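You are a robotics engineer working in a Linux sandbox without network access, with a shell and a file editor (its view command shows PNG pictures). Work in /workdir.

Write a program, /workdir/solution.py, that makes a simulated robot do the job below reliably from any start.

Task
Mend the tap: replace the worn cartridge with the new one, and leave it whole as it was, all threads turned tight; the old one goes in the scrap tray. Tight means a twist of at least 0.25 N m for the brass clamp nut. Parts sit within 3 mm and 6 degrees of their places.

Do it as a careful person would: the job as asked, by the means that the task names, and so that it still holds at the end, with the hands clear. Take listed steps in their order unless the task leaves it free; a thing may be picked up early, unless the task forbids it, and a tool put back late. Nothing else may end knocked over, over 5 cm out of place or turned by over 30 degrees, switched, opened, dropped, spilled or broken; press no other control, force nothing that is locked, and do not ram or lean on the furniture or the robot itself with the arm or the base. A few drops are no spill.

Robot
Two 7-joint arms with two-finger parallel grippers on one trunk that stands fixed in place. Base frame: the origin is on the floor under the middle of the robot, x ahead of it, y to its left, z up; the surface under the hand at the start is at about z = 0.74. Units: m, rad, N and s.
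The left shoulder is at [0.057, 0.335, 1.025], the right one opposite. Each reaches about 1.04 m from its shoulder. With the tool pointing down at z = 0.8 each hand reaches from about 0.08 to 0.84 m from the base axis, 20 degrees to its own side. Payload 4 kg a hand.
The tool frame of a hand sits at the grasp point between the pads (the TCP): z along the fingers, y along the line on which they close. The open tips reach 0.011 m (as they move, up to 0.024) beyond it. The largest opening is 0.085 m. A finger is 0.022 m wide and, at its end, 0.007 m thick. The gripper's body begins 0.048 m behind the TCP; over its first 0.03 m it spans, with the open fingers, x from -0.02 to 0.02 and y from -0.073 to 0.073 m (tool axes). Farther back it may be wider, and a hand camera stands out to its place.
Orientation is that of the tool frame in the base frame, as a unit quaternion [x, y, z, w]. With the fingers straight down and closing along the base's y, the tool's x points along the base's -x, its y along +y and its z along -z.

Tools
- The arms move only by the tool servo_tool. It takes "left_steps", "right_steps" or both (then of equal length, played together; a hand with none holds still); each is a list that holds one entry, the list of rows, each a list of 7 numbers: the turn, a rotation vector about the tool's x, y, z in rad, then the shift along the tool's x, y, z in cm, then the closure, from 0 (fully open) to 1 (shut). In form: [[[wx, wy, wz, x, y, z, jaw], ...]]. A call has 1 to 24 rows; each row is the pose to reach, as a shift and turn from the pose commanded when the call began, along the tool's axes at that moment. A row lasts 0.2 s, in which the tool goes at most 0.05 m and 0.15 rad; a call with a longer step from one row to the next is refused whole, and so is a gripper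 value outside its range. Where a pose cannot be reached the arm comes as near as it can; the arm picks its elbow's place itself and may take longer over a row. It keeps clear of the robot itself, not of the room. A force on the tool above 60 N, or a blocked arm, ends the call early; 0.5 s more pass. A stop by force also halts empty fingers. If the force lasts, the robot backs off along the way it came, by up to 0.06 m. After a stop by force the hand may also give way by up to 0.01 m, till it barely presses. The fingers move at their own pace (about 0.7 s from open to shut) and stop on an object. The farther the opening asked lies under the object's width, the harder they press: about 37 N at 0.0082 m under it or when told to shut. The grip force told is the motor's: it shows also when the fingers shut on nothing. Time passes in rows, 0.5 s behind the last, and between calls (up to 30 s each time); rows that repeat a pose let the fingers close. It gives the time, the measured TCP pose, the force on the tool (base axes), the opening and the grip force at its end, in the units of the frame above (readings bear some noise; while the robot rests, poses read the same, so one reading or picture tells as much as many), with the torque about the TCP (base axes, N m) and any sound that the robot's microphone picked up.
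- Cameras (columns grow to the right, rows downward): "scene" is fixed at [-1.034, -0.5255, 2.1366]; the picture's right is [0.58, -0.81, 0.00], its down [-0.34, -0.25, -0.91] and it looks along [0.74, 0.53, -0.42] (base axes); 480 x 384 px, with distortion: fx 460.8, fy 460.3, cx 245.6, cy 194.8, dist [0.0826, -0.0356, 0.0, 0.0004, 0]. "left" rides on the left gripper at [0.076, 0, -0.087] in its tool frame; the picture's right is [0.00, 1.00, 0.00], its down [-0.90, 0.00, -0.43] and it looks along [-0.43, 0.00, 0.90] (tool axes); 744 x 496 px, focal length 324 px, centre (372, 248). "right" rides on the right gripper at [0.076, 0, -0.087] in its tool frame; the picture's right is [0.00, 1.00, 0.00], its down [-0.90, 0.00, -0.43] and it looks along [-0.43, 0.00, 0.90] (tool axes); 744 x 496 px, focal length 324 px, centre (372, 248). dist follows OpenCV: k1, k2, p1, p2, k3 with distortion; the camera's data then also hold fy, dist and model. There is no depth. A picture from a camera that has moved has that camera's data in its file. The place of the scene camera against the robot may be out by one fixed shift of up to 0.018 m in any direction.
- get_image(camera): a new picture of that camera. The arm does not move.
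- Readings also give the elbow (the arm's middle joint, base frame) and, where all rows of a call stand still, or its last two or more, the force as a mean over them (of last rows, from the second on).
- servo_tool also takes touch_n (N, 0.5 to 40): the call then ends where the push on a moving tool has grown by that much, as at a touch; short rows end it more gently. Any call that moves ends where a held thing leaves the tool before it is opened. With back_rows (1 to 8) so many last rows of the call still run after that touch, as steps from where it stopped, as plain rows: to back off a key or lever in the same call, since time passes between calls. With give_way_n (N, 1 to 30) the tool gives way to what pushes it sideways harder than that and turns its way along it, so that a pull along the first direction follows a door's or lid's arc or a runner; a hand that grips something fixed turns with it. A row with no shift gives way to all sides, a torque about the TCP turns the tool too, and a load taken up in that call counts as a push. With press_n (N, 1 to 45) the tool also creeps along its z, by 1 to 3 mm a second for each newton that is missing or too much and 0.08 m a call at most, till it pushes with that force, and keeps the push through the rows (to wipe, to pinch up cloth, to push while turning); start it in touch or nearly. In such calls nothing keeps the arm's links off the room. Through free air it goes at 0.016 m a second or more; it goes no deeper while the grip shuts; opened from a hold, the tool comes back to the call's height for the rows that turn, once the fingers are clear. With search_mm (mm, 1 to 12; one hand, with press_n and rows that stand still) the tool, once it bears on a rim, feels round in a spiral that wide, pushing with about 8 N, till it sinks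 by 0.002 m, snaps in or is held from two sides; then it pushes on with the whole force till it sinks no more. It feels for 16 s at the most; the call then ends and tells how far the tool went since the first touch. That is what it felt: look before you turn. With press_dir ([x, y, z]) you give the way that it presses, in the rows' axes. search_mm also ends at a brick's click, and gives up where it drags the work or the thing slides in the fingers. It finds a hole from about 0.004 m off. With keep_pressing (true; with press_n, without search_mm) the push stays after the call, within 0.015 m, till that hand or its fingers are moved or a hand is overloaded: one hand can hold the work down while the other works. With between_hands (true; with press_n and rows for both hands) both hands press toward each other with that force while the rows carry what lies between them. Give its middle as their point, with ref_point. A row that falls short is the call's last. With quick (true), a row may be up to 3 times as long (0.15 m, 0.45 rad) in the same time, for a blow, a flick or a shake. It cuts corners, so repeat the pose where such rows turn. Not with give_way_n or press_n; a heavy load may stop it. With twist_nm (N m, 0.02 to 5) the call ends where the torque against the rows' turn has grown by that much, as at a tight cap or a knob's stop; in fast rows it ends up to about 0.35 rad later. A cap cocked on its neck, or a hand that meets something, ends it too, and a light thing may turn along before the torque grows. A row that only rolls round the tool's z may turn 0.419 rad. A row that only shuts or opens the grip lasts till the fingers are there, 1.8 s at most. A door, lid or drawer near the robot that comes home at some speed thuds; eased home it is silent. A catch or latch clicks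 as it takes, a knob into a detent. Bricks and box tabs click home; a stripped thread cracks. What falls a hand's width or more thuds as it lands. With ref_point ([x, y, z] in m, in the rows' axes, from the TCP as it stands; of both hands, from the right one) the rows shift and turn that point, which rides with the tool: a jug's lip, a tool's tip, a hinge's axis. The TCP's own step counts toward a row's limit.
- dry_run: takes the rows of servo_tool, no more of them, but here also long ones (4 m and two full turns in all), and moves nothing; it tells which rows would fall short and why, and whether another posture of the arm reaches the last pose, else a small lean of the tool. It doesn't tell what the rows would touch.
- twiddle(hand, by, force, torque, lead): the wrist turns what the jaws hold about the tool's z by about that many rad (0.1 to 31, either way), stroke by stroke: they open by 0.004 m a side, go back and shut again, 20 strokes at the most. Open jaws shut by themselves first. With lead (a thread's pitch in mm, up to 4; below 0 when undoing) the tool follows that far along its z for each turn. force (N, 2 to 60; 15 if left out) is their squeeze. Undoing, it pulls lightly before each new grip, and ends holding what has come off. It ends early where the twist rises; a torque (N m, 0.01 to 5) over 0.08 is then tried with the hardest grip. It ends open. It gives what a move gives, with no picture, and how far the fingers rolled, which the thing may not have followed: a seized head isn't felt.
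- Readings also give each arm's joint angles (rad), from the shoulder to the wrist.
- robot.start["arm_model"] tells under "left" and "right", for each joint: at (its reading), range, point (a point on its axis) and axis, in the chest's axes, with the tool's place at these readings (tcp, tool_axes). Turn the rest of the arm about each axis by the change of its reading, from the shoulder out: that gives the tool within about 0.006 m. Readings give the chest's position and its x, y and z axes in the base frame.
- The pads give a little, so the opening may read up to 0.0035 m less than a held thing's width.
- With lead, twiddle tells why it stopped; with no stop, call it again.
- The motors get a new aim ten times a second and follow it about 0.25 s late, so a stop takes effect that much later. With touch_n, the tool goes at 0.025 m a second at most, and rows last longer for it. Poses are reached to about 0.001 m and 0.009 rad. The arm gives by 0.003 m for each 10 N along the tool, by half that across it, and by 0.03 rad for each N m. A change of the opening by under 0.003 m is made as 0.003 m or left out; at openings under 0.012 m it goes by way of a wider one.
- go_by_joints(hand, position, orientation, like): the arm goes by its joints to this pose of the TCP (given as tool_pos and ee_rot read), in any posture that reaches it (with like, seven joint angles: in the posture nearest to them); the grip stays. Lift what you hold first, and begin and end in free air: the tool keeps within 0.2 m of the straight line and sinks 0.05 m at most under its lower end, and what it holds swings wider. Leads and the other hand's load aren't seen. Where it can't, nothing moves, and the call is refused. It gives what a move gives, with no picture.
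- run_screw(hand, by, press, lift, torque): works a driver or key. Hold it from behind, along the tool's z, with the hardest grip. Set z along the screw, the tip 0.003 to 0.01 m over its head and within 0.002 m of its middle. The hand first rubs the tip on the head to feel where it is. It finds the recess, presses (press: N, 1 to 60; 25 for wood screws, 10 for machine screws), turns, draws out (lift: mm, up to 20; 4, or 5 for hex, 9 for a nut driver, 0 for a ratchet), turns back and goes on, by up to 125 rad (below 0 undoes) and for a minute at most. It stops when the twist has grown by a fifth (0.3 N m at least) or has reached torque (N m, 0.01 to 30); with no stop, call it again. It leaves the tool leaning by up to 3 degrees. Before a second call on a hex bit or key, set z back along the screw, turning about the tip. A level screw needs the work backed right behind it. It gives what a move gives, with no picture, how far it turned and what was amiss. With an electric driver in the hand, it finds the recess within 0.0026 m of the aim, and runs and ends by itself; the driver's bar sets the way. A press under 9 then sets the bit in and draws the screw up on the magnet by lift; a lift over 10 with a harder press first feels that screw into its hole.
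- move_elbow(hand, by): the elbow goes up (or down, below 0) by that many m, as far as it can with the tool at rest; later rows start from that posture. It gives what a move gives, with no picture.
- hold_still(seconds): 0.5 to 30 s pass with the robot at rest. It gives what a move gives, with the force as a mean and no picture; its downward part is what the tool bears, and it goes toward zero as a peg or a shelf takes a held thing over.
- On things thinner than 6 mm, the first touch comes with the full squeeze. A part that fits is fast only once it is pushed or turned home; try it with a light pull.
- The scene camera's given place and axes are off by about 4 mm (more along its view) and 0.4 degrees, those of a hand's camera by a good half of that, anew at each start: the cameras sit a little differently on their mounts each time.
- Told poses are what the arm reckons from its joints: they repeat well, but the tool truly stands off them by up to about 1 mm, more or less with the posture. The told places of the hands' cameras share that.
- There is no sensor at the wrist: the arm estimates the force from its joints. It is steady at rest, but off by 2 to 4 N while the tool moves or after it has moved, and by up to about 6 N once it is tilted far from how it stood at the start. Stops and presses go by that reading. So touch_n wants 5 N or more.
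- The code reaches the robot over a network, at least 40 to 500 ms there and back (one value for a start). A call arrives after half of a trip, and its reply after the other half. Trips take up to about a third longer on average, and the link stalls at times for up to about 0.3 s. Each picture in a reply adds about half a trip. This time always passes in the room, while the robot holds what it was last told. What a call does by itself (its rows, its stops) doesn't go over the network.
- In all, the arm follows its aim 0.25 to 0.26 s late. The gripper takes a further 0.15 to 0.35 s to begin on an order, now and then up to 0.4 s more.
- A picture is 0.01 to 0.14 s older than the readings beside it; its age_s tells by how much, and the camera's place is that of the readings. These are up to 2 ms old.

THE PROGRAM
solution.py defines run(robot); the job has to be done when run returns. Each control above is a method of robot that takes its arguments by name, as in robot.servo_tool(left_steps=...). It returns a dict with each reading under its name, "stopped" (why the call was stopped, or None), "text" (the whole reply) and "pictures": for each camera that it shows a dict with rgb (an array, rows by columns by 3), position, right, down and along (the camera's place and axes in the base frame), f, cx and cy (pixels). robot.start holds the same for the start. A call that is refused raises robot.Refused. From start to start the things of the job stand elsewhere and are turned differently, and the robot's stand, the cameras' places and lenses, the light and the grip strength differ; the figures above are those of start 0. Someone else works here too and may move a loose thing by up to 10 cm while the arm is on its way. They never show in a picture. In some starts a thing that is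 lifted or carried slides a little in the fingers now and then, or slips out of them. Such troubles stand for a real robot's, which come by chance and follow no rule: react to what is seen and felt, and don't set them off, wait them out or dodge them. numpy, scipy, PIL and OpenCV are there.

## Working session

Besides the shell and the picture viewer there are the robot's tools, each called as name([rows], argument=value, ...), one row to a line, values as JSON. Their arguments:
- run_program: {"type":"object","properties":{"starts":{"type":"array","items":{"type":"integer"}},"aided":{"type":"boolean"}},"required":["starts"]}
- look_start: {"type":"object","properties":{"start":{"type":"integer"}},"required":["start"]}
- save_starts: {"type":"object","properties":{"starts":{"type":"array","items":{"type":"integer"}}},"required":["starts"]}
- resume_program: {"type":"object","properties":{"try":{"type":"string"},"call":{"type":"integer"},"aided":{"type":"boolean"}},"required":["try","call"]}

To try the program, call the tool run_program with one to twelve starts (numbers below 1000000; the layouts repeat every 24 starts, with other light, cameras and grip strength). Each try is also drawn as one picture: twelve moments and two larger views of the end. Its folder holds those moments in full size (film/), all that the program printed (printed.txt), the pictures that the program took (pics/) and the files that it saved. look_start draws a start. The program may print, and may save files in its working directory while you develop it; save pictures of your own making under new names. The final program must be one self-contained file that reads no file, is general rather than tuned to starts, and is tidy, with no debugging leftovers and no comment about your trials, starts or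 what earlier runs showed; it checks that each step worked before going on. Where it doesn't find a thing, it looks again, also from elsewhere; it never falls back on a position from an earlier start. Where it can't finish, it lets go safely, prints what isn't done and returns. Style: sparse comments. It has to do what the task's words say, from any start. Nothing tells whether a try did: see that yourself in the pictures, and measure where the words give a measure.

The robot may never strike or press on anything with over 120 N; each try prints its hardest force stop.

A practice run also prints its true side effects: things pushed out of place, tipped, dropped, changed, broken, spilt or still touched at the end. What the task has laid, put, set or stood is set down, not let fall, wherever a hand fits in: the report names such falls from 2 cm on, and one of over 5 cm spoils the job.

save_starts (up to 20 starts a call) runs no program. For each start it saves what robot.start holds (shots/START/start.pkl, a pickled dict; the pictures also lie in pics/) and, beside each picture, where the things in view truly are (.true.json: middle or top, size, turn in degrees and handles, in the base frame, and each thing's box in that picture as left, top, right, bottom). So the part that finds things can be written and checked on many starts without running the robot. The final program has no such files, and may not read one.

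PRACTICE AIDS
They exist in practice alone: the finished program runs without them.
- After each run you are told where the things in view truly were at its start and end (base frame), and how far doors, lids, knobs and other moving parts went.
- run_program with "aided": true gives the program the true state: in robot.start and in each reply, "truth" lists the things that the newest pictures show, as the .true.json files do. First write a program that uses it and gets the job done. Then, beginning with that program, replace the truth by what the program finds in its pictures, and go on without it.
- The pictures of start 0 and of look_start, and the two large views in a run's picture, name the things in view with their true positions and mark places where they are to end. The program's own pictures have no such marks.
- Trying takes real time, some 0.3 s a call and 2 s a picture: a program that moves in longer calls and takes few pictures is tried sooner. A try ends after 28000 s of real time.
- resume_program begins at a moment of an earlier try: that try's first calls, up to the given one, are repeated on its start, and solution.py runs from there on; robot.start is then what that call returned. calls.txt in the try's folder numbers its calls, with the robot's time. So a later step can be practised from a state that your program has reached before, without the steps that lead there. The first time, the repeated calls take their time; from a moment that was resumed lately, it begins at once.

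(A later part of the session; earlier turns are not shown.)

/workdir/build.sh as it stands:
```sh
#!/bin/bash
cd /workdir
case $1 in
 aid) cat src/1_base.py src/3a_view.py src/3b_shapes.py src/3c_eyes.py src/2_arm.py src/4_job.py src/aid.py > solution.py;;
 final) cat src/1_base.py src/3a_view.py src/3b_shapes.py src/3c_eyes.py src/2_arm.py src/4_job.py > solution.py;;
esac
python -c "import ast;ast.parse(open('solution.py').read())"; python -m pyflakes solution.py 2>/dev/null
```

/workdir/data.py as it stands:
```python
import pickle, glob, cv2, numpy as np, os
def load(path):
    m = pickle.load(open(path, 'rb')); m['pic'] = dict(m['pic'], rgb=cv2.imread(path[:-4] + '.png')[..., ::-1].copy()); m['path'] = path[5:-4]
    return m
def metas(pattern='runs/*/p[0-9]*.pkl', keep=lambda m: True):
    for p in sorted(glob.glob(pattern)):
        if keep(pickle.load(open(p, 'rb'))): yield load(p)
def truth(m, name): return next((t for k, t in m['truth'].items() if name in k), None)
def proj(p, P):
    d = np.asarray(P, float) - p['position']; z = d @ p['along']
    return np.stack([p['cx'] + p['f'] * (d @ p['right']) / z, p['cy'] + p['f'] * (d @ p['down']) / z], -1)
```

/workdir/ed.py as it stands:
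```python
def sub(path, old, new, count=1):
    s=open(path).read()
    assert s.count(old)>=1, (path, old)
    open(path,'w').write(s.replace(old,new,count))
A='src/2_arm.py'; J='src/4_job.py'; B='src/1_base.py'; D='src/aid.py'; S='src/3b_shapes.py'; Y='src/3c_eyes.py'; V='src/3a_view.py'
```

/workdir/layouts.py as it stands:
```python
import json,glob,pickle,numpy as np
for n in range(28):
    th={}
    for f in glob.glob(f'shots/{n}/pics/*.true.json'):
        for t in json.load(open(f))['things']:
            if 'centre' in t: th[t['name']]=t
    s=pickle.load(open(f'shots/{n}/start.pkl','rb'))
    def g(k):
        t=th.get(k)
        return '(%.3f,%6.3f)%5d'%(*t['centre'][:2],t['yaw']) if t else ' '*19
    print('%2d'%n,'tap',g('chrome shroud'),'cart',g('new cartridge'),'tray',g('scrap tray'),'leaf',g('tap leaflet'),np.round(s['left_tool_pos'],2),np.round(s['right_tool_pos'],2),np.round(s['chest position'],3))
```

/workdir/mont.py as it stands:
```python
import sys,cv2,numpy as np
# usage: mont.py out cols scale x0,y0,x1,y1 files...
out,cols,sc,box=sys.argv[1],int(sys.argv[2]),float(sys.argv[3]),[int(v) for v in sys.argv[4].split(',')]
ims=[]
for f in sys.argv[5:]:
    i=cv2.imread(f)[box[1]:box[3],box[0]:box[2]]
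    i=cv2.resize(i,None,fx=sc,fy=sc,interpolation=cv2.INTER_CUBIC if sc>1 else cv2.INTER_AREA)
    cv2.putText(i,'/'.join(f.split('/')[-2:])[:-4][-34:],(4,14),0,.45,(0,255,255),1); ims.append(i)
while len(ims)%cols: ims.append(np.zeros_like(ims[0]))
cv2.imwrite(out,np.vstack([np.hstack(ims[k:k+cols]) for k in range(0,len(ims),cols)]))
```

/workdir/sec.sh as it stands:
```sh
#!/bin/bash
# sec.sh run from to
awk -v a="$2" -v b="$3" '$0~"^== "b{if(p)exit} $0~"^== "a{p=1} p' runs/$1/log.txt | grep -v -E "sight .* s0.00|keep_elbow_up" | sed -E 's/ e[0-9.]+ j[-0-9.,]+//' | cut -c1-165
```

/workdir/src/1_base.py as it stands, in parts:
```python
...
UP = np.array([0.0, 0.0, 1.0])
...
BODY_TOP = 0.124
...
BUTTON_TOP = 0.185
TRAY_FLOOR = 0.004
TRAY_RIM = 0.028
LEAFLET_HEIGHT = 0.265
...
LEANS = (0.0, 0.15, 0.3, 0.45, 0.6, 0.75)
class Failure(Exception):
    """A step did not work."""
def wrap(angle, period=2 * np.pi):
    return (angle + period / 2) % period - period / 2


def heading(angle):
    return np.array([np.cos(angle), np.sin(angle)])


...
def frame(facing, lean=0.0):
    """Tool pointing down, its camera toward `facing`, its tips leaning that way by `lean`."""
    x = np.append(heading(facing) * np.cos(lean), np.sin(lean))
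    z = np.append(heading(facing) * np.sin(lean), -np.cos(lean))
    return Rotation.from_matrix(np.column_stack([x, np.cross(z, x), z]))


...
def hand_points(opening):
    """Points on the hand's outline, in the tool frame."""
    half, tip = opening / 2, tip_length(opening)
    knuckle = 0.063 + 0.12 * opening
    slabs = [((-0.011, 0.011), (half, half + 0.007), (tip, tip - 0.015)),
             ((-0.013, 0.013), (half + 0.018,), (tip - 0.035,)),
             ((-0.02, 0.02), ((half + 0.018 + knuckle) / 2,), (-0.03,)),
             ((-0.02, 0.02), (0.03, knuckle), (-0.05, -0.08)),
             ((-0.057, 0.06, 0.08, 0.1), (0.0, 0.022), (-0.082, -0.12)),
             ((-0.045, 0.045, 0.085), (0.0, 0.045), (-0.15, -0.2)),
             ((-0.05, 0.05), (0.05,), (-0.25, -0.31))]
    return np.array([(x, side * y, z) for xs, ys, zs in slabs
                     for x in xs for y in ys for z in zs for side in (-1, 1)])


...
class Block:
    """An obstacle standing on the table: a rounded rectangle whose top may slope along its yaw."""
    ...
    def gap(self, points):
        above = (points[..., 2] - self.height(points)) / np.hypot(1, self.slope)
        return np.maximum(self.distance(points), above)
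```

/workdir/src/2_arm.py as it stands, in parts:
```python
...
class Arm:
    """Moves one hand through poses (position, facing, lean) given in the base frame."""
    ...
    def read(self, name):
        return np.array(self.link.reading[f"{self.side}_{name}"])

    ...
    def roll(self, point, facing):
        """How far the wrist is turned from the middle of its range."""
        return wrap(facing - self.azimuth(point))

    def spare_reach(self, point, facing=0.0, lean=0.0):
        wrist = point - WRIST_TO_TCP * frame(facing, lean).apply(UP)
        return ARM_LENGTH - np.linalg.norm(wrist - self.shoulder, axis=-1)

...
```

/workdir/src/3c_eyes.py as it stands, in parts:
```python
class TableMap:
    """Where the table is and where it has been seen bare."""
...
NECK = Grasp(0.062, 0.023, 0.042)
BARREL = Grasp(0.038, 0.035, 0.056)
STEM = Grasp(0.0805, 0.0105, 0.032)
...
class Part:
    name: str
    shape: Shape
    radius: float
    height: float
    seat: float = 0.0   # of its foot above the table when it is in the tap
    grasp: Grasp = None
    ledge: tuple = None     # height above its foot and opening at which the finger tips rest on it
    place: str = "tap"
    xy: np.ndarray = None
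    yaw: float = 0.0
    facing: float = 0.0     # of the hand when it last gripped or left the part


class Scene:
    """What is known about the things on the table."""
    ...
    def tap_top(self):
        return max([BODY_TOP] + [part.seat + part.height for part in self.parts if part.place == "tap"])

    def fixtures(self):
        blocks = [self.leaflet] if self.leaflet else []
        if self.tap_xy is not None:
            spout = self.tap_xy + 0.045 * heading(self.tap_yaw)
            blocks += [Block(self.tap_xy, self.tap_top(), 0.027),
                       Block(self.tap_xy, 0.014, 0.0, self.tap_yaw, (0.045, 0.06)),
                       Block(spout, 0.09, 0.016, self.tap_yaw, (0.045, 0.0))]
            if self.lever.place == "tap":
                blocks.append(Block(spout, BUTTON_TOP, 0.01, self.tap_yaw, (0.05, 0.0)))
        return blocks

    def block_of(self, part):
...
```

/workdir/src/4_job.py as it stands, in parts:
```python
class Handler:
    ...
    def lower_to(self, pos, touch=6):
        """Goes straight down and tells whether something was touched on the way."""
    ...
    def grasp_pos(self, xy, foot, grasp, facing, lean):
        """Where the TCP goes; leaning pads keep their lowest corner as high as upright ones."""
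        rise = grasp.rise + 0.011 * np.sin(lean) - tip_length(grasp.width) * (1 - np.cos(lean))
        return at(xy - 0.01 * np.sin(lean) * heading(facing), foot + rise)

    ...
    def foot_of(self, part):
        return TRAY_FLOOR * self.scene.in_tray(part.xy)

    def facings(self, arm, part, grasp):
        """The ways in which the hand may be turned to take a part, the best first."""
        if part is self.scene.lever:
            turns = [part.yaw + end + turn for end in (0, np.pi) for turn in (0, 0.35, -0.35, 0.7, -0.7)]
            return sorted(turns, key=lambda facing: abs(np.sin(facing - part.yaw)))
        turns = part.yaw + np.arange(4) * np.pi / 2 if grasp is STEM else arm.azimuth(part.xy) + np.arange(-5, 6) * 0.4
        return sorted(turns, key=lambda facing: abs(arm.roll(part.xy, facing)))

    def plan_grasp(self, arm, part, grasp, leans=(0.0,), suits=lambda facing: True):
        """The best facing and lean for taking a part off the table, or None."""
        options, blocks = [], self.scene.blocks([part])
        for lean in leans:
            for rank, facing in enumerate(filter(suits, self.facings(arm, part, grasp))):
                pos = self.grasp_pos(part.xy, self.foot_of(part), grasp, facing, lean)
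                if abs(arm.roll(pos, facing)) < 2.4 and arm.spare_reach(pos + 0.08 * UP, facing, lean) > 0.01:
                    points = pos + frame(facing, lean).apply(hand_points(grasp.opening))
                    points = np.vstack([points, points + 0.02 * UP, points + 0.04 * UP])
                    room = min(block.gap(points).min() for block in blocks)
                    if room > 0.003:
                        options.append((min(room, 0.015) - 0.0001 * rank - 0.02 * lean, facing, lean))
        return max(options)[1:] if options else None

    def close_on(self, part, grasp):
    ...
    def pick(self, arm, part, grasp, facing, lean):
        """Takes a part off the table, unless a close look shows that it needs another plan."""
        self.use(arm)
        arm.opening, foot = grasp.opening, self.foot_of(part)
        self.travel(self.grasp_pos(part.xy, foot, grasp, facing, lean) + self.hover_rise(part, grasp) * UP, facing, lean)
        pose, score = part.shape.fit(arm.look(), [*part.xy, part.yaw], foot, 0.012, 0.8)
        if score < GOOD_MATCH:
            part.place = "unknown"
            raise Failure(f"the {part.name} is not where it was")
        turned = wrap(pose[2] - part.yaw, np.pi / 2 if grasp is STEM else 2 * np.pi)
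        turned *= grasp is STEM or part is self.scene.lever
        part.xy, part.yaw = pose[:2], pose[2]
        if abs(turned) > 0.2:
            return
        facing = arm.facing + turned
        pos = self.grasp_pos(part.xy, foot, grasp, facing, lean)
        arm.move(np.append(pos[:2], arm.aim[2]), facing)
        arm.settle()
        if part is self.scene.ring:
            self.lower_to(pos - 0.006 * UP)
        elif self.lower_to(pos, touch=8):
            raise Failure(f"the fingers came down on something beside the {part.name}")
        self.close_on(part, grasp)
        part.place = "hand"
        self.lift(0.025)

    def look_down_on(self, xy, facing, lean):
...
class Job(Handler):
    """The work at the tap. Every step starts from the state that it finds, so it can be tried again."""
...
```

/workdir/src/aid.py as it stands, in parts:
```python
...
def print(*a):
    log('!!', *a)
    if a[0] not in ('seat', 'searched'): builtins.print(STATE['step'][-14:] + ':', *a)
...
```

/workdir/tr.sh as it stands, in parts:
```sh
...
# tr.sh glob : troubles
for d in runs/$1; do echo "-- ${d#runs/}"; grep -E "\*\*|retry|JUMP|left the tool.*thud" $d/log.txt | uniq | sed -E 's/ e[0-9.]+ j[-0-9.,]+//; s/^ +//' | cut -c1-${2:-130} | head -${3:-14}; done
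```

View /workdir/start0/pics/000_scene.png

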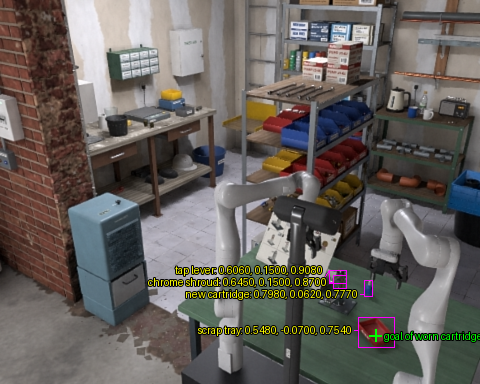

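```bash
cd /workdir && cat > /tmp/e.py <<'P'
from ed import *
sub(Y,'''    def fixtures(self):
        blocks = [self.leaflet] if self.leaflet else []
        if self.tap_xy is not None:
            spout = self.tap_xy + 0.045 * heading(self.tap_yaw)
            blocks += [Block(self.tap_xy, self.tap_top(), 0.027),
                       Block(self.tap_xy, 0.014, 0.0, self.tap_yaw, (0.045, 0.06)),
                       Block(spout, 0.09, 0.016, self.tap_yaw, (0.045, 0.0))]
            if self.lever.place == "tap":
                blocks.append(Block(spout, BUTTON_TOP, 0.01, self.tap_yaw, (0.05, 0.0)))
        return blocks
''','''    def plate(self):
        return Block(self.tap_xy, PLATE_TOP, 0.0, self.tap_yaw, (0.055, 0.075))

    def fixtures(self):
        blocks = [self.leaflet] if self.leaflet else []
        if self.tap_xy is not None:
            along, across = heading(self.tap_yaw), heading(self.tap_yaw + np.pi / 2)
            spout = self.tap_xy + 0.057 * along
            blocks += [self.plate(), Block(self.tap_xy, 0.014, 0.029), Block(self.tap_xy, BODY_TOP, 0.027),
                       Block(spout, 0.088, 0.0, self.tap_yaw, (0.057, 0.015))]
            blocks += [Block(self.tap_xy + x * along + y * across, 0.014, 0.008)
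                       for x in (-0.045, 0.045) for y in (-0.06, 0.06)]
            blocks += [Block(self.tap_xy, part.seat + part.height, part.radius)
                       for part in self.parts if part.place == "tap"]
            if self.lever.place == "tap":
                blocks.append(Block(spout, BUTTON_TOP + 0.002, 0.01, self.tap_yaw, (0.04, 0.0)))
        return blocks
''')
sub(B,"TRAY_FLOOR = 0.004\n","PLATE_TOP = 0.008\nTRAY_FLOOR = 0.004\n")
P
python /tmp/e.py; ./sec.sh 044_start17 "fit the new" "xxx" | head -50; ls runs/044_start17
```

```text
== fit the new cartridge state 8 call 133
278 fetch/fetch/pick/travel l 528.4 113.2 850.5 f0.647 F -0 -0 0 T-0.19 w32.3 g0  
   pic p17 pick 
   fit new cartridge [527.4 115.4] 29.2 s0.47 |new cart 525 115 z740 y-153 t0
281 fetch/fetch/pick l 527.5 115.4 850.6 f0.505 F -1 -0 0 T0.02 w32.3 g0  
282 fetch/pick/lower_to l 528.0 114.4 851.1 f0.505 F -1 -1 1 T-0.07 w32.3 g0 TOUCH 
!! retry: the fingers came down on something beside the new cartridge
283 recover/set_opening l 528.0 114.5 851.1 f0.505 F -0 -1 0 T-0.08 w42.2 g0  
285 recover/lift l 527.3 115.3 901.4 f0.505 F -0 -0 1 T-0.15 w42.2 g0  
== fit the new cartridge state 8 call 140
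287 fetch/fetch/pick/travel l 527.6 114.8 849.9 f0.514 F -1 0 0 T-0.1 w32.3 g0  
   pic p18 pick 
   fit new cartridge [527.6 115.6] 24.8 s0.47 |new cart 525 115 z740 y-153 t0
288 fetch/fetch/pick l 526.1 115.1 849.9 f0.436 F -3 -2 0 T0.08 w32.3 g0  
288 fetch/pick/settle l 526.2 115.2 850.0 f0.436 F -4 -2 -0 T0.1 w32.3 g0  
289 fetch/pick/settle l 526.2 115.2 850.0 f0.436 F -4 -2 -0 T0.08 w32.3 g0  
290 fetch/pick/lower_to l 526.3 115.3 850.3 f0.438 F -1 0 2 T-0.09 w32.3 g0 TOUCH 
!! retry: the fingers came down on something beside the new cartridge
292 recover/set_opening l 526.3 115.3 850.3 f0.438 F 0 -0 1 T-0.1 w42.2 g0  
294 recover/lift l 526.6 115.5 900.5 f0.438 F -1 -0 1 T-0.15 w42.2 g0  
== fit the new cartridge state 8 call 148
295 fetch/fetch/pick/travel l 526.9 114.8 851.4 f0.429 F 1 0 3 T-0.04 w32.3 g0  
   pic p19 pick 
   fit new cartridge [527.4 115.4] 28.5 s0.47 |new cart 525 115 z740 y-153 t0
296 fetch/fetch/pick l 526.6 115.2 849.5 f0.493 F -0 -1 1 T0.04 w32.3 g0  
297 fetch/pick/lower_to l 525.6 114.1 841.6 f0.495 F -2 0 0 T-0.21 w32.3 g0 TOUCH 
!! retry: the fingers came down on something beside the new cartridge
298 recover/set_opening l 527.1 114.6 842.1 f0.495 F 1 0 0 T-0.14 w42.2 g0  
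300 recover/lift l 527.0 115.5 892.9 f0.495 F -1 -1 1 T-0.13 w42.2 g0  
== fit the new cartridge state 8 call 154
302 fetch/fetch/pick/travel l 527.1 114.8 850.9 f0.503 F -0 0 0 T0.02 w31.7 g0  
   pic p20 pick 
   fit new cartridge [527.6 115.4] 26.3 s0.47 |new cart 525 115 z740 y-153 t0
303 fetch/fetch/pick l 527.0 114.7 851.4 f0.460 F -0 -0 1 T-0.09 w31.7 g0  
304 fetch/pick/settle l 527.4 115.1 851.2 f0.460 F -0 -2 2 T-0.13 w31.7 g0  
305 fetch/pick/lower_to l 527.5 115.6 851.3 f0.462 F -1 0 1 T-0.16 w31.7 g0 TOUCH 
!! retry: the fingers came down on something beside the new cartridge
306 recover/set_opening l 527.5 115.6 851.2 f0.462 F -0 -0 0 T-0.16 w41.6 g0  
308 recover/lift l 527.4 115.6 901.2 f0.460 F -1 -0 1 T-0.03 w41.6 g0  
== fit the new cartridge state 8 call 161
309 fetch/fetch/pick/travel l 526.7 115.5 850.6 f0.462 F 0 1 -0 T-0.03 w31.7 g1  
   pic p21 pick 
   fit new cartridge [527.6 115.1] 24.8 s0.47 |new cart 525 115 z740 y-153 t0
310 fetch/fetch/pick l 526.2 115.4 850.6 f0.436 F -2 1 0 T0.03 w32.0 g1  
311 fetch/pick/settle l 526.2 115.3 850.6 f0.431 F -4 3 0 T0.04 w32.0 g1  
312 fetch/pick/settle l 526.3 115.3 850.5 f0.431 F -6 2 1 T0.08 w32.0 g2  
313 fetch/pick/lower_to l 526.4 115.2 850.6 f0.436 F -3 2 2 T0.11 w32.0 g2 TOUCH 
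!! retry: the fingers came down on something beside the new cartridge
314 recover/set_opening l 529.1 115.1 850.5 f0.436 F -0 1 -0 T-0.07 w41.9 g0  
316 recover/lift l 529.0 115.1 900.5 f0.436 F 0 -0 0 T-0.16 w41.9 g0  
calls.txt
film
film.png
log.txt
p00.pkl
p00.png
p01.pkl
p01.png
p02.pkl
p02.png
p03.pkl
p03.png
p04.pkl
p04.png
p05.pkl
p05.png
p06.pkl
p06.png
p07.pkl
p07.png
p08.pkl
p08.png
p09.pkl
p09.png
p10.pkl
p10.png
p11.pkl
p11.png
p12.pkl
p12.png
p13.pkl
p13.png
p14.pkl
p14.png
p15.pkl
p15.png
p16.pkl
p16.png
p17.pkl
p17.png
p18.pkl
p18.png
p19.pkl
p19.png
p20.pkl
p20.png
p21.pkl
p21.png
p22.pkl
p22.png
pics
printed.txt
solution.py
state2.pkl
state3.pkl
state4.pkl
state5.pkl
state6.pkl
state7.pkl
state8.pkl
```

```bash
cd /workdir && python mont.py v/a.png 2 1 0,0,744,496 runs/044_start17/p01.png runs/044_start17/p17.png; python layouts.py 2>/dev/null | head -40; head -20 runs/044_start17/calls.txt | cut -c1-150; wc -l runs/044_start17/calls.txt; grep "state" runs/044_start17/log.txt
```

```text
 0 tap (0.645, 0.150)  -90 cart (0.798, 0.062)   96 tray (0.548,-0.070) -124 leaf                     [0.4  0.22 1.12] [ 0.45 -0.11  1.09] [-0.    -0.     1.025]
 1 tap (0.645, 0.200)  -90 cart (0.434, 0.189)   77 tray (0.518,-0.040) -171 leaf                     [0.44 0.32 1.11] [ 0.37 -0.05  1.11] [ 0.    -0.     1.025]
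 2 tap (0.555,-0.100)   90 cart (0.480,-0.125)    8 tray (0.490, 0.088)  122 leaf (0.334,-0.265)   91 [0.44 0.14 1.14] [ 0.41 -0.21  1.11] [ 0.    -0.     1.025]
 3 tap (0.695, 0.150)  -90 cart (0.608, 0.054)  -75 tray (0.494, 0.024)  114 leaf                     [0.39 0.24 1.17] [ 0.45 -0.11  1.06] [ 0.    -0.     1.025]
 4 tap (0.645, 0.100)  -90 cart (0.550,-0.072)   67 tray                     leaf                     [0.42 0.18 1.14] [ 0.42 -0.19  1.13] [0.    0.    1.025]
 5 tap (0.645, 0.200)  -90 cart (0.615, 0.031)  174 tray                     leaf                     [0.45 0.3  1.1 ] [ 0.37 -0.06  1.16] [-0.     0.     1.025]
 6 tap (0.645, 0.250)  -90 cart (0.780, 0.204)  133 tray (0.528, 0.077)  116 leaf                     [0.37 0.27 1.18] [0.38 0.01 1.14] [0.    0.    1.025]
 7 tap (0.695, 0.250)  -90 cart (0.600, 0.126) -129 tray                     leaf                     [0.38 0.26 1.14] [ 0.45 -0.1   1.12] [-0.     0.     1.025]
 8 tap (0.695, 0.100)  -90 cart (0.724,-0.058)  179 tray                     leaf                     [0.41 0.2  1.13] [ 0.42 -0.19  1.14] [-0.    -0.     1.025]
 9 tap (0.645, 0.150)  -90 cart (0.632, 0.002)  -37 tray                     leaf                     [0.47 0.27 1.09] [ 0.37 -0.06  1.16] [0.    0.    1.025]
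10 tap (0.645, 0.050)  -90 cart (0.582,-0.196)  -72 tray                     leaf                     [0.44 0.13 1.14] [ 0.43 -0.15  1.12] [-0.    -0.     1.025]
11 tap (0.555,-0.100)   90 cart (0.457,-0.135) -127 tray (0.650, 0.119)   43 leaf (0.411,-0.428)   74 [0.45 0.12 1.12] [ 0.41 -0.22  1.11] [0.    0.    1.025]
12 tap (0.695, 0.150)  -90 cart (0.521, 0.185)  129 tray                     leaf                     [0.43 0.33 1.1 ] [ 0.36 -0.1   1.15] [ 0.    -0.     1.025]
13 tap (0.555,-0.100)   90 cart (0.461,-0.069)   91 tray (0.511, 0.110)  -49 leaf (0.325,-0.278)   90 [0.45 0.11 1.11] [ 0.41 -0.21  1.1 ] [0.    0.    1.025]
14 tap (0.695, 0.100)  -90 cart (0.559,-0.057)  154 tray                     leaf                     [0.41 0.2  1.13] [ 0.35 -0.13  1.17] [-0.    -0.     1.025]
15 tap (0.695, 0.150)  -90 cart (0.820, 0.099) -131 tray (0.615,-0.067)  -66 leaf                     [0.37 0.27 1.13] [ 0.44 -0.12  1.09] [0.    0.    1.025]
16 tap (0.645, 0.100)  -90 cart (0.513,-0.051)   92 tray (0.552,-0.263)  -67 leaf                     [0.41 0.21 1.14] [ 0.43 -0.16  1.11] [ 0.    -0.     1.025]
17 tap (0.645, 0.150)  -90 cart (0.525, 0.115) -153 tray (0.577,-0.105)  -12 leaf                     [0.43 0.33 1.1 ] [ 0.37 -0.08  1.14] [-0.     0.     1.025]
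18 tap (0.645, 0.150)  -90 cart (0.736,-0.114)  -95 tray (0.525,-0.037)   93 leaf                     [0.42 0.19 1.13] [ 0.43 -0.17  1.09] [-0.     0.     1.025]
19 tap (0.555,-0.100)   90 cart (0.438,-0.058) -110 tray (0.647, 0.061)   90 leaf (0.349,-0.319)   97 [0.43 0.17 1.12] [ 0.42 -0.19  1.16] [ 0.    -0.     1.025]
20 tap (0.645, 0.250)  -90 cart (0.757, 0.209)    3 tray (0.593, 0.038)  -65 leaf                     [0.43 0.34 1.11] [ 0.38 -0.01  1.06] [ 0.    -0.     1.025]
21 tap (0.645, 0.100)  -90 cart (0.568, 0.170)  177 tray (0.541,-0.092)  174 leaf                     [0.39 0.24 1.15] [ 0.44 -0.13  1.13] [-0.    -0.     1.025]
22 tap (0.645, 0.200)  -90 cart (0.665, 0.046)   78 tray                     leaf                     [0.47 0.27 1.09] [ 0.37 -0.07  1.14] [-0.     0.     1.025]
23 tap (0.645, 0.050)  -90 cart (0.584,-0.112) -146 tray                     leaf                     [0.43 0.17 1.09] [ 0.42 -0.2   1.15] [0.    0.    1.025]
24 tap (0.645, 0.150)  -90 cart (0.798, 0.062)   96 tray (0.548,-0.070) -124 leaf                     [0.39 0.24 1.16] [ 0.37 -0.08  1.14] [-0.    -0.     1.025]
25 tap (0.645, 0.200)  -90 cart (0.434, 0.189)   77 tray (0.518,-0.040) -171 leaf                     [0.37 0.28 1.16] [ 0.37 -0.04  1.12] [-0.    -0.     1.025]
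26 tap (0.555,-0.100)   90 cart (0.480,-0.125)    8 tray                     leaf (0.334,-0.265)   91 [0.36 0.1  1.19] [ 0.41 -0.22  1.14] [-0.     0.     1.025]
27 tap (0.695, 0.150)  -90 cart (0.608, 0.054)  -75 tray (0.494, 0.024)  114 leaf                     [0.4  0.22 1.17] [ 0.37 -0.08  1.17] [ 0.    -0.     1.025]
1 1.2 s servo_tool
2 10.3 s go_by_joints
3 10.5 s get_image
4 11.7 s servo_tool
5 20.5 s go_by_joints
6 20.6 s get_image
7 25.6 s servo_tool
8 33.4 s servo_tool
9 33.6 s get_image
10 38.3 s servo_tool
11 40.2 s servo_tool
12 41.5 s move_elbow
13 41.8 s get_image
14 44.8 s servo_tool
15 44.9 s get_image
16 45.8 s servo_tool
17 46.0 s get_image
18 48.7 s servo_tool
19 50.6 s servo_tool
20 52.1 s servo_tool
176 runs/044_start17/calls.txt
== find the tap, the tray and the new cartridge state 0 call 0
== measure the tap state 1 call 7
== take off the lever state 2 call 15
== feel the tap's height state 3 call 29
== take off the shroud state 4 call 33
== unscrew the nut state 5 call 47
== take off the ring state 6 call 104
== put the worn cartridge in the tray state 7 call 117
== fit the new cartridge state 8 call 133
== fit the new cartridge state 8 call 140
== fit the new cartridge state 8 call 148
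== fit the new cartridge state 8 call 154
== fit the new cartridge state 8 call 161
== fit the new cartridge state 8 call 169
```

View /workdir/v/a.png

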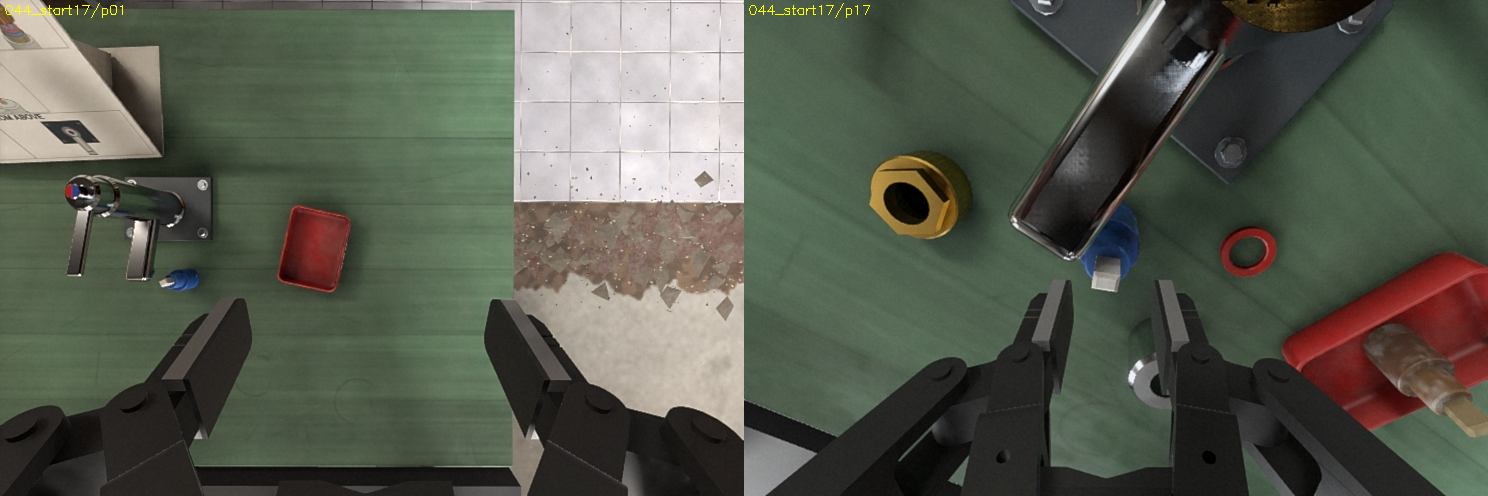

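```bash
cd /workdir && cat > /tmp/e.py <<'P'
from ed import *
sub(B,'''    slabs = [((-0.011, 0.011), (half, half + 0.007), (tip, tip - 0.015)),
             ((-0.013, 0.013), (half + 0.018,), (tip - 0.035,)),
             ((-0.02, 0.02), ((half + 0.018 + knuckle) / 2,), (-0.03,)),
             ((-0.02, 0.02), (0.03, knuckle), (-0.05, -0.08)),
''','''    slabs = [((-0.011, 0.0, 0.011), (half, half + 0.007), (tip, tip - 0.015, tip - 0.03)),
             ((-0.013, 0.0, 0.013), (half, half + 0.018), (tip - 0.035,)),
             ((-0.02, 0.0, 0.02), (half, half + 0.018, (half + 0.018 + knuckle) / 2), (-0.03,)),
             ((-0.02, 0.0, 0.02), (0.0, 0.02, 0.04, knuckle), (-0.05, -0.08)),
''')
P
python /tmp/e.py
cat > off.py <<'P'
# offline: whole program without a robot
import glob, pickle, sys, os, types
from data import *
src=''.join(open(f'src/{f}.py').read() for f in ('1_base','3a_view','3b_shapes','3c_eyes','2_arm','4_job'))
exec(src)
def state(run, idx):
    st = pickle.load(open(f'runs/{run}/state{idx}.pkl','rb')); job = Job.__new__(Job); job.scene = sc = Scene(); job.grasp = None
    job.arms = [Arm.__new__(Arm) for a in st['arms']]
    for a, d in zip(job.arms, st['arms']): vars(a).update({'bank': 0.0, **d}); a.loaded = None
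    job.arm, job.worker = job.arms[st['arm']], job.arms[st['worker']]
    for p, d in zip(sc.parts, st['parts']): vars(p).update({k: d[k] for k in ('place', 'xy', 'yaw', 'facing')})
    sc.table = TableMap.__new__(TableMap); vars(sc.table).update(st['table']); sc.leaflet = st['leaflet'] and Block(**st['leaflet'])
    sc.tap_xy, sc.tap_yaw, job.tap_facing, job.tap_rise = st['tap']
    return job
P
python - <<'P'
from off import *
job=state('044_start17',8); sc=job.scene
print(sc.tap_xy, sc.tap_yaw, sc.new.xy, sc.new.yaw)
for yaw in (sc.new.yaw,):
  for a in job.arms:
    print(a.side, job.plan_grasp(a, sc.new, STEM), job.plan_grasp(a, sc.new, BARREL, LEANS), job.plan_grasp(a, sc.new, NECK, LEANS))
P
```

```text
[0.64590617 0.14905895] 3.1466666666666665 [0.52811111 0.11322222] -0.9214814814814816
left (np.float64(0.649314845313415), 0.0) (np.float64(1.1675861451526548), 0.3) (np.float64(1.1675861451526548), 0.15)
right (np.float64(0.649314845313415), 0.0) (np.float64(1.166231104022816), 0.3) (np.float64(1.166231104022816), 0.15)
```

```bash
cd /workdir && for d in runs/038* runs/039* runs/044*; do grep -B2 -A0 "left the fingers" $d/log.txt | grep -v "retry\|^--" | sed -E 's/ e[0-9.]+ j[-0-9.,]+//; s/ F [-0-9 ]+ T[-0-9.]+//' | cut -c1-150 | sed "s|^|${d#runs/} |"; done; grep -h -A14 "left the fingers" runs/044_start22/log.txt | grep changed | head
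```

```text
038_start4    ** slid red thrust ring [ 0.3 -0.1 20.7] 0 -75 -> [ -4.2  61.1 175.2] 135 -125
038_start4 318 _on/over/over_tap/travel l 644.0 100.8 944.9 f-0.002 w25.3 g0 the held thing left the tool;  heard: thud |d thrust 639 39 z752 y-125 t135
038_start6 327 ick/close_on/set_opening l 669.4 103.7 820.3 f-0.856 w11.9 g51  
038_start6 328 fetch/pick/lift l 670.1 103.7 845.4 f-0.856 w0.0 g41 the held thing left the tool;  |new cart 669 98 z738 y130 t0
038_start6 431 ick/close_on/set_opening l 452.9 232.1 765.5 f-0.251 w48.5 g51  
038_start6 433 fetch/pick/lift l 454.4 231.3 792.4 f-0.249 w34.3 g0 the held thing left the tool;  |ass clam 464 229 z740 y-160 t0
039_start12    ** slid worn cartridge [-14.5   0.   23.4] 0 -74 -> [-41.9   1.   52.5] 1 -74
039_start12 315 pull_off/draw_out/lift l 690.6 151.9 943.1 f-0.273 w8.4 g0 the held thing left the tool;  |orn cart 694 150 z839 y-90 t1
039_start14    ** slid tap lever [6.4 0.8 3.2] 0 -74 -> [-190.4   28.9   68. ] 134 67
039_start14 64 park/look_down_on/travel l 628.6 168.3 929.4 f-0.315 w30.4 g0 the held thing left the tool;  heard: thud |tap leve 508 203 z729 y49 t134
039_start6    ** slid worn cartridge [-8.4  0.  27.5] 0 -82 -> [-24.   -0.4  57.4] 1 -82
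039_start6 279 pull_off/draw_out/lift l 639.4 250.6 945.9 f-0.141 w6.3 g4 the held thing left the tool;  |orn cart 645 250 z848 y-90 t1
044_start22    ** slid chrome shroud [-3.4 -0.2 16.1] 0 -77 -> [-5.5 19.9 45.4] 58 -141
044_start22 115 off/park/set_down/travel l 522.0 97.4 815.1 f-0.222 w52.8 g0  |chrome s 535 74 z735 y-154 t58
044_start23    ** slid brass clamp nut [ 0.1 -0.5 11.8] 0 -121 -> [ 1.4 -0.1 57.9] 0 -122
044_start23 243 pull_off/draw_out/lift l 644.1 48.8 932.9 f0.916 w33.6 g0 the held thing left the tool;  |ass clam 645 50 z860 y-70 t0
044_start23    ** slid brass clamp nut [ 1.1 -0.  12.9] 2 26 -> [ 2.3  0.5 76.8] 0 28
044_start23 269 pull_off/draw_out/lift l 643.5 48.6 951.8 f0.916 w34.4 g0 the held thing left the tool;  |ass clam 645 50 z860 y80 t0
   ** changed |chrome s 535 74 z735 y-154 t58 -> |chrome s 524 67 z731 y105 t90
```

```bash
cd /workdir && grep -n "PLATE_TOP\|def plate" src/*.py && sed -n '/def hand_points/,/^@data/p' src/1_base.py && ls off.py
```

```text
src/1_base.py:18:PLATE_TOP = 0.008
src/3c_eyes.py:79:    def plate(self):
src/3c_eyes.py:80:        return Block(self.tap_xy, PLATE_TOP, 0.0, self.tap_yaw, (0.055, 0.075))
def hand_points(opening):
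    """Points on the hand's outline, in the tool frame."""
    half, tip = opening / 2, tip_length(opening)
    knuckle = 0.063 + 0.12 * opening
    slabs = [((-0.011, 0.0, 0.011), (half, half + 0.007), (tip, tip - 0.015, tip - 0.03)),
             ((-0.013, 0.0, 0.013), (half, half + 0.018), (tip - 0.035,)),
             ((-0.02, 0.0, 0.02), (half, half + 0.018, (half + 0.018 + knuckle) / 2), (-0.03,)),
             ((-0.02, 0.0, 0.02), (0.0, 0.02, 0.04, knuckle), (-0.05, -0.08)),
             ((-0.057, 0.06, 0.08, 0.1), (0.0, 0.022), (-0.082, -0.12)),
             ((-0.045, 0.045, 0.085), (0.0, 0.045), (-0.15, -0.2)),
             ((-0.05, 0.05), (0.05,), (-0.25, -0.31))]
    return np.array([(x, side * y, z) for xs, ys, zs in slabs
                     for x in xs for y in ys for z in zs for side in (-1, 1)])


@dataclass
off.py
```

```bash
cd /workdir && cat > /tmp/e.py <<'P'
from ed import *
sub(Y,"spout = self.tap_xy + 0.057 * along","spout = self.tap_xy + 0.058 * along")
sub(Y,"(0.057, 0.015))]","(0.058, 0.016))]")
sub(Y,'''    facing: float = 0.0     # of the hand when it last gripped or left the part
''','''    facing: float = 0.0     # of the hand when it last gripped or left the part
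    blocked: tuple = ()     # facings at which the fingers met something on their way down
''')
sub(J,'''    def plan_grasp(self, arm, part, grasp, leans=(0.0,), suits=lambda facing: True):
        """The best facing and lean for taking a part off the table, or None."""
        options, blocks = [], self.scene.blocks([part])
        for lean in leans:
            for rank, facing in enumerate(filter(suits, self.facings(arm, part, grasp))):
                pos = self.grasp_pos(part.xy, self.foot_of(part), grasp, facing, lean)
                if abs(arm.roll(pos, facing)) < 2.4 and arm.spare_reach(pos + 0.08 * UP, facing, lean) > 0.01:
                    points = pos + frame(facing, lean).apply(hand_points(grasp.opening))
                    points = np.vstack([points, points + 0.02 * UP, points + 0.04 * UP])
                    room = min(block.gap(points).min() for block in blocks)
                    if room > 0.003:
                        options.append((min(room, 0.015) - 0.0001 * rank - 0.02 * lean, facing, lean))
        return max(options)[1:] if options else None
''','''    def finger_room(self, part, grasp, facing, lean):
        """How near the hand comes to other things on its way down to a part."""
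        pos = self.grasp_pos(part.xy, self.foot_of(part), grasp, facing, lean)
        points = pos + frame(facing, lean).apply(hand_points(grasp.opening))
        points = np.vstack([points + rise * UP for rise in (0.0, 0.015, 0.03, 0.045)])
        return min(block.gap(points).min() for block in self.scene.blocks([part]))

    def plan_grasp(self, arm, part, grasp, leans=(0.0,), suits=lambda facing: True):
        """The best facing and lean for taking a part off the table, or None."""
        options = []
        for lean in leans:
            for rank, facing in enumerate(filter(suits, self.facings(arm, part, grasp))):
                pos = self.grasp_pos(part.xy, self.foot_of(part), grasp, facing, lean)
                if abs(arm.roll(pos, facing)) < 2.4 and arm.spare_reach(pos + 0.08 * UP, facing, lean) > 0.01:
                    room = self.finger_room(part, grasp, facing, lean)
                    if room > 0.004 and all(abs(wrap(facing - other, np.pi)) > 0.3 for other in part.blocked):
                        options.append((min(room, 0.015) - 0.0001 * rank - 0.02 * lean, facing, lean))
        return max(options)[1:] if options else None
''')
sub(J,'''        if abs(turned) > 0.2:
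            return
        facing = arm.facing + turned
''','''        facing = arm.facing + turned
        if abs(turned) > 0.2 or self.finger_room(part, grasp, facing, lean) < 0.003:
            return
''')
sub(J,'''        elif self.lower_to(pos, touch=8):
            raise Failure(f"the fingers came down on something beside the {part.name}")
        self.close_on(part, grasp)
        part.place = "hand"
''','''        elif self.lower_to(pos, touch=8):
            part.blocked += (facing,)
            raise Failure(f"the fingers came down on something beside the {part.name}")
        self.close_on(part, grasp)
        part.place, part.blocked = "hand", ()
''')
P
python /tmp/e.py && ./build.sh aid
```

```text
(no output)
```

run_program(starts=[17,18,19,20,21,23,3,22], aided=true)

```text
start 17: the program ran to its end; ended at 911 s after 520 calls; force stops 0; side effects: none; picture: runs/045_start17/film.png
truly, at the start (base frame, m): new cartridge middle [0.525, 0.115, 0.777], turned -153.0 degrees; chrome shroud middle [0.645, 0.15, 0.87], turned -90.0 degrees; tap lever middle [0.606, 0.15, 0.908], turned -90.0 degrees; scrap tray top [0.577, -0.105, 0.744], turned -12.0 degrees; scrap tray middle [0.577, -0.105, 0.754], turned -12.0 degrees
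truly, at the end (base frame, m): chrome shroud middle [0.645, 0.15, 0.87], turned 1.0 degrees; tap lever middle [0.606, 0.149, 0.908], turned -89.0 degrees; hot and cold button middle [0.645, 0.149, 0.92], turned -89.0 degrees; worn cartridge middle [0.577, -0.105, 0.781], turned -114.0 degrees; scrap tray top [0.577, -0.105, 0.744], turned -12.0 degrees
 new cartridge: retry: the finger tips did not find the new cartridge
 new cartridge: retry: the new cartridge is not where it was
 new cartridge: retry: the finger tips did not find the new cartridge
 new cartridge: retry: the finger tips did not find the new cartridge
fit the shroud: retry: the finger tips did not find the shroud
hdraw the hand: The cartridge is replaced and the tap is whole.

start 18: the program ran to its end; ended at 642 s after 347 calls; force stops 0; side effects: none; picture: runs/045_start18/film.png
truly, at the start (base frame, m): new cartridge middle [0.736, -0.114, 0.777], turned -95.0 degrees; chrome shroud middle [0.645, 0.15, 0.87], turned -90.0 degrees; tap lever middle [0.606, 0.15, 0.908], turned -90.0 degrees; hot and cold button middle [0.645, 0.15, 0.92], turned -90.0 degrees; scrap tray top [0.525, -0.037, 0.744], turned 93.0 degrees; scrap tray middle [0.525, -0.037, 0.754], turned 93.0 degrees
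truly, at the end (base frame, m): chrome shroud middle [0.645, 0.15, 0.87], turned -99.0 degrees; tap lever middle [0.606, 0.149, 0.908], turned -89.0 degrees; hot and cold button middle [0.645, 0.15, 0.92], turned -89.0 degrees; worn cartridge middle [0.525, -0.035, 0.781], turned -110.0 degrees; scrap tray top [0.525, -0.037, 0.744], turned 93.0 degrees
fit the ring: retry: the ring is not where it was
hdraw the hand: The cartridge is replaced and the tap is whole.

start 19: the program ran to its end; ended at 567 s after 329 calls; force stops 0; side effects: none; picture: runs/045_start19/film.png
truly, at the start (base frame, m): new cartridge middle [0.438, -0.058, 0.777], turned -110.0 degrees; chrome shroud middle [0.555, -0.1, 0.87], turned 90.0 degrees; tap lever middle [0.594, -0.1, 0.908], turned 90.0 degrees; hot and cold button middle [0.555, -0.1, 0.92], turned 90.0 degrees; scrap tray top [0.647, 0.061, 0.744], turned 90.0 degrees; tap leaflet middle [0.349, -0.319, 0.873], turned 97.0 degrees; scrap tray middle [0.647, 0.061, 0.754], turned 90.0 degrees
truly, at the end (base frame, m): chrome shroud middle [0.555, -0.1, 0.87], turned 45.0 degrees; tap lever middle [0.594, -0.1, 0.908], turned 89.0 degrees; hot and cold button middle [0.555, -0.1, 0.92], turned 89.0 degrees; worn cartridge middle [0.647, 0.062, 0.781], turned 101.0 degrees; scrap tray top [0.647, 0.061, 0.744], turned 90.0 degrees; tap leaflet middle [0.349, -0.319, 0.873], turned 97.0 degrees
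hdraw the hand: The cartridge is replaced and the tap is whole.

start 20: the program ran to its end; ended at 653 s after 377 calls; force stops 0; side effects: none; picture: runs/045_start20/film.png
truly, at the start (base frame, m): new cartridge middle [0.757, 0.209, 0.777], turned 3.0 degrees; chrome shroud middle [0.645, 0.25, 0.87], turned -90.0 degrees; tap lever middle [0.606, 0.25, 0.908], turned -90.0 degrees; hot and cold button middle [0.645, 0.25, 0.92], turned -90.0 degrees; scrap tray top [0.593, 0.038, 0.744], turned -65.0 degrees; scrap tray middle [0.593, 0.038, 0.754], turned -65.0 degrees
truly, at the end (base frame, m): chrome shroud middle [0.645, 0.25, 0.87], turned -37.0 degrees; tap lever middle [0.606, 0.251, 0.908], turned -91.0 degrees; hot and cold button middle [0.645, 0.25, 0.92], turned -91.0 degrees; worn cartridge middle [0.591, 0.04, 0.781], turned -111.0 degrees; scrap tray top [0.593, 0.038, 0.744], turned -65.0 degrees
off the shroud: retry: the shroud left the fingers
fit the shroud: retry: the finger tips did not find the shroud
hdraw the hand: The cartridge is replaced and the tap is whole.

start 21: the program ran to its end; ended at 1045 s after 443 calls; force stops 0; side effects: none; picture: runs/045_start21/film.png
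truly, at the start (base frame, m): new cartridge middle [0.568, 0.17, 0.777], turned 177.0 degrees; chrome shroud middle [0.645, 0.1, 0.87], turned -90.0 degrees; tap lever middle [0.606, 0.1, 0.908], turned -90.0 degrees; hot and cold button middle [0.645, 0.1, 0.92], turned -90.0 degrees; scrap tray top [0.541, -0.092, 0.744], turned 174.0 degrees; scrap tray middle [0.541, -0.092, 0.754], turned 174.0 degrees
truly, at the end (base frame, m): new cartridge middle [0.645, 0.099, 0.87], turned 90.0 degrees; brass clamp nut middle [0.645, 0.1, 0.87], turned -83.0 degrees; chrome shroud middle [0.645, 0.1, 0.87], turned -12.0 degrees; tap lever middle [0.576, 0.232, 0.758], turned 56.0 degrees; hot and cold button middle [0.604, 0.203, 0.75], turned 57.0 degrees; worn cartridge middle [0.541, -0.094, 0.781], turned -110.0 degrees; scrap tray top [0.541, -0.092, 0.744], turned 174.0 degrees
fit the lever: retry: the lever left the fingers
fit the lever: retry: the lever is not to be seen
fit the lever: retry: the lever is not to be seen
fit the lever: retry: the lever is not to be seen
fit the lever: retry: the lever is not to be seen
fit the lever: retry: the lever is not to be seen
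fit the lever: Could not fit the lever: the lever is not to be seen.
fit the lever: Not done: fit the lever; withdraw the hand.

start 23: the program ran to its end; ended at 735 s after 346 calls; force stops 0; side effects: none; picture: runs/045_start23/film.png
truly, at the start (base frame, m): new cartridge middle [0.584, -0.112, 0.777], turned -146.0 degrees; chrome shroud middle [0.645, 0.05, 0.87], turned -90.0 degrees; tap lever middle [0.606, 0.05, 0.908], turned -90.0 degrees; hot and cold button middle [0.645, 0.05, 0.92], turned -90.0 degrees; scrap tray top [0.788, -0.256, 0.744], turned -94.0 degrees
truly, at the end (base frame, m): chrome shroud middle [0.645, 0.05, 0.87], turned -25.0 degrees; tap lever middle [0.606, 0.05, 0.908], turned -90.0 degrees; hot and cold button middle [0.645, 0.05, 0.92], turned -90.0 degrees; worn cartridge middle [0.79, -0.257, 0.781], turned -105.0 degrees; scrap tray top [0.788, -0.256, 0.744], turned -94.0 degrees
hdraw the hand: The cartridge is replaced and the tap is whole.

start 3: the program ran to its end; ended at 984 s after 530 calls; force stops 0; side effects: none; picture: runs/045_start3/film.png
truly, at the start (base frame, m): new cartridge middle [0.608, 0.054, 0.777], turned -75.0 degrees; chrome shroud middle [0.695, 0.15, 0.87], turned -90.0 degrees; tap lever middle [0.656, 0.15, 0.908], turned -90.0 degrees; hot and cold button middle [0.695, 0.15, 0.92], turned -90.0 degrees; scrap tray top [0.494, 0.024, 0.744], turned 114.0 degrees; scrap tray middle [0.494, 0.024, 0.754], turned 114.0 degrees
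truly, at the end (base frame, m): chrome shroud middle [0.695, 0.15, 0.87], turned -100.0 degrees; tap lever middle [0.656, 0.15, 0.908], turned -91.0 degrees; hot and cold button middle [0.695, 0.15, 0.92], turned -91.0 degrees; worn cartridge middle [0.484, 0.006, 0.781], turned -111.0 degrees; scrap tray top [0.494, 0.024, 0.744], turned 114.0 degrees
 new cartridge: retry: the finger tips did not find the new cartridge
 new cartridge: retry: the finger tips did not find the new cartridge
 new cartridge: retry: the finger tips did not find the new cartridge
 new cartridge: retry: the finger tips did not find the new cartridge
hdraw the hand: The cartridge is replaced and the tap is whole.

start 22: the program ran to its end; ended at 575 s after 237 calls; force stops 0; side effects: none; picture: runs/045_start22/film.png
truly, at the start (base frame, m): new cartridge middle [0.665, 0.046, 0.777], turned 78.0 degrees; chrome shroud middle [0.645, 0.2, 0.87], turned -90.0 degrees; tap lever middle [0.606, 0.2, 0.908], turned -90.0 degrees; hot and cold button middle [0.645, 0.2, 0.92], turned -90.0 degrees; scrap tray top [0.622, -0.184, 0.744], turned -56.0 degrees
truly, at the end (base frame, m): new cartridge middle [0.665, 0.046, 0.777], turned 78.0 degrees; red thrust ring middle [0.438, 0.185, 0.742], turned -101.0 degrees; brass clamp nut middle [0.478, 0.289, 0.754], turned -144.0 degrees; chrome shroud middle [0.51, 0.096, 0.76], turned -88.0 degrees; tap lever middle [0.598, 0.359, 0.758], turned -91.0 degrees; hot and cold button middle [0.637, 0.359, 0.77], turned -91.0 degrees; worn cartridge middle [0.547, -0.014, 0.757], turned -94.0 degrees; scrap tray top [0.622, -0.184, 0.744], turned -56.0 degrees
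e tap's height: retry: the finger tips did not find the worn cartridge
off the shroud: retry: the shroud left the fingers
ge in the tray: retry: the worn cartridge left the fingers
ge in the tray: retry: the worn cartridge is not where it was
ge in the tray: retry: the worn cartridge is not where it was
ge in the tray: retry: the worn cartridge is not where it was
ge in the tray: retry: the worn cartridge is not where it was
ge in the tray: retry: the worn cartridge is not where it was
ge in the tray: Could not put the worn cartridge in the tray: the worn cartridge is not where it was.
ge in the tray: Not done: put the worn cartridge in the tray; fit the new cartridge; fit the ring; screw on the nut and tighten it; fit the shroud; fit the lever; withdraw the hand.
```

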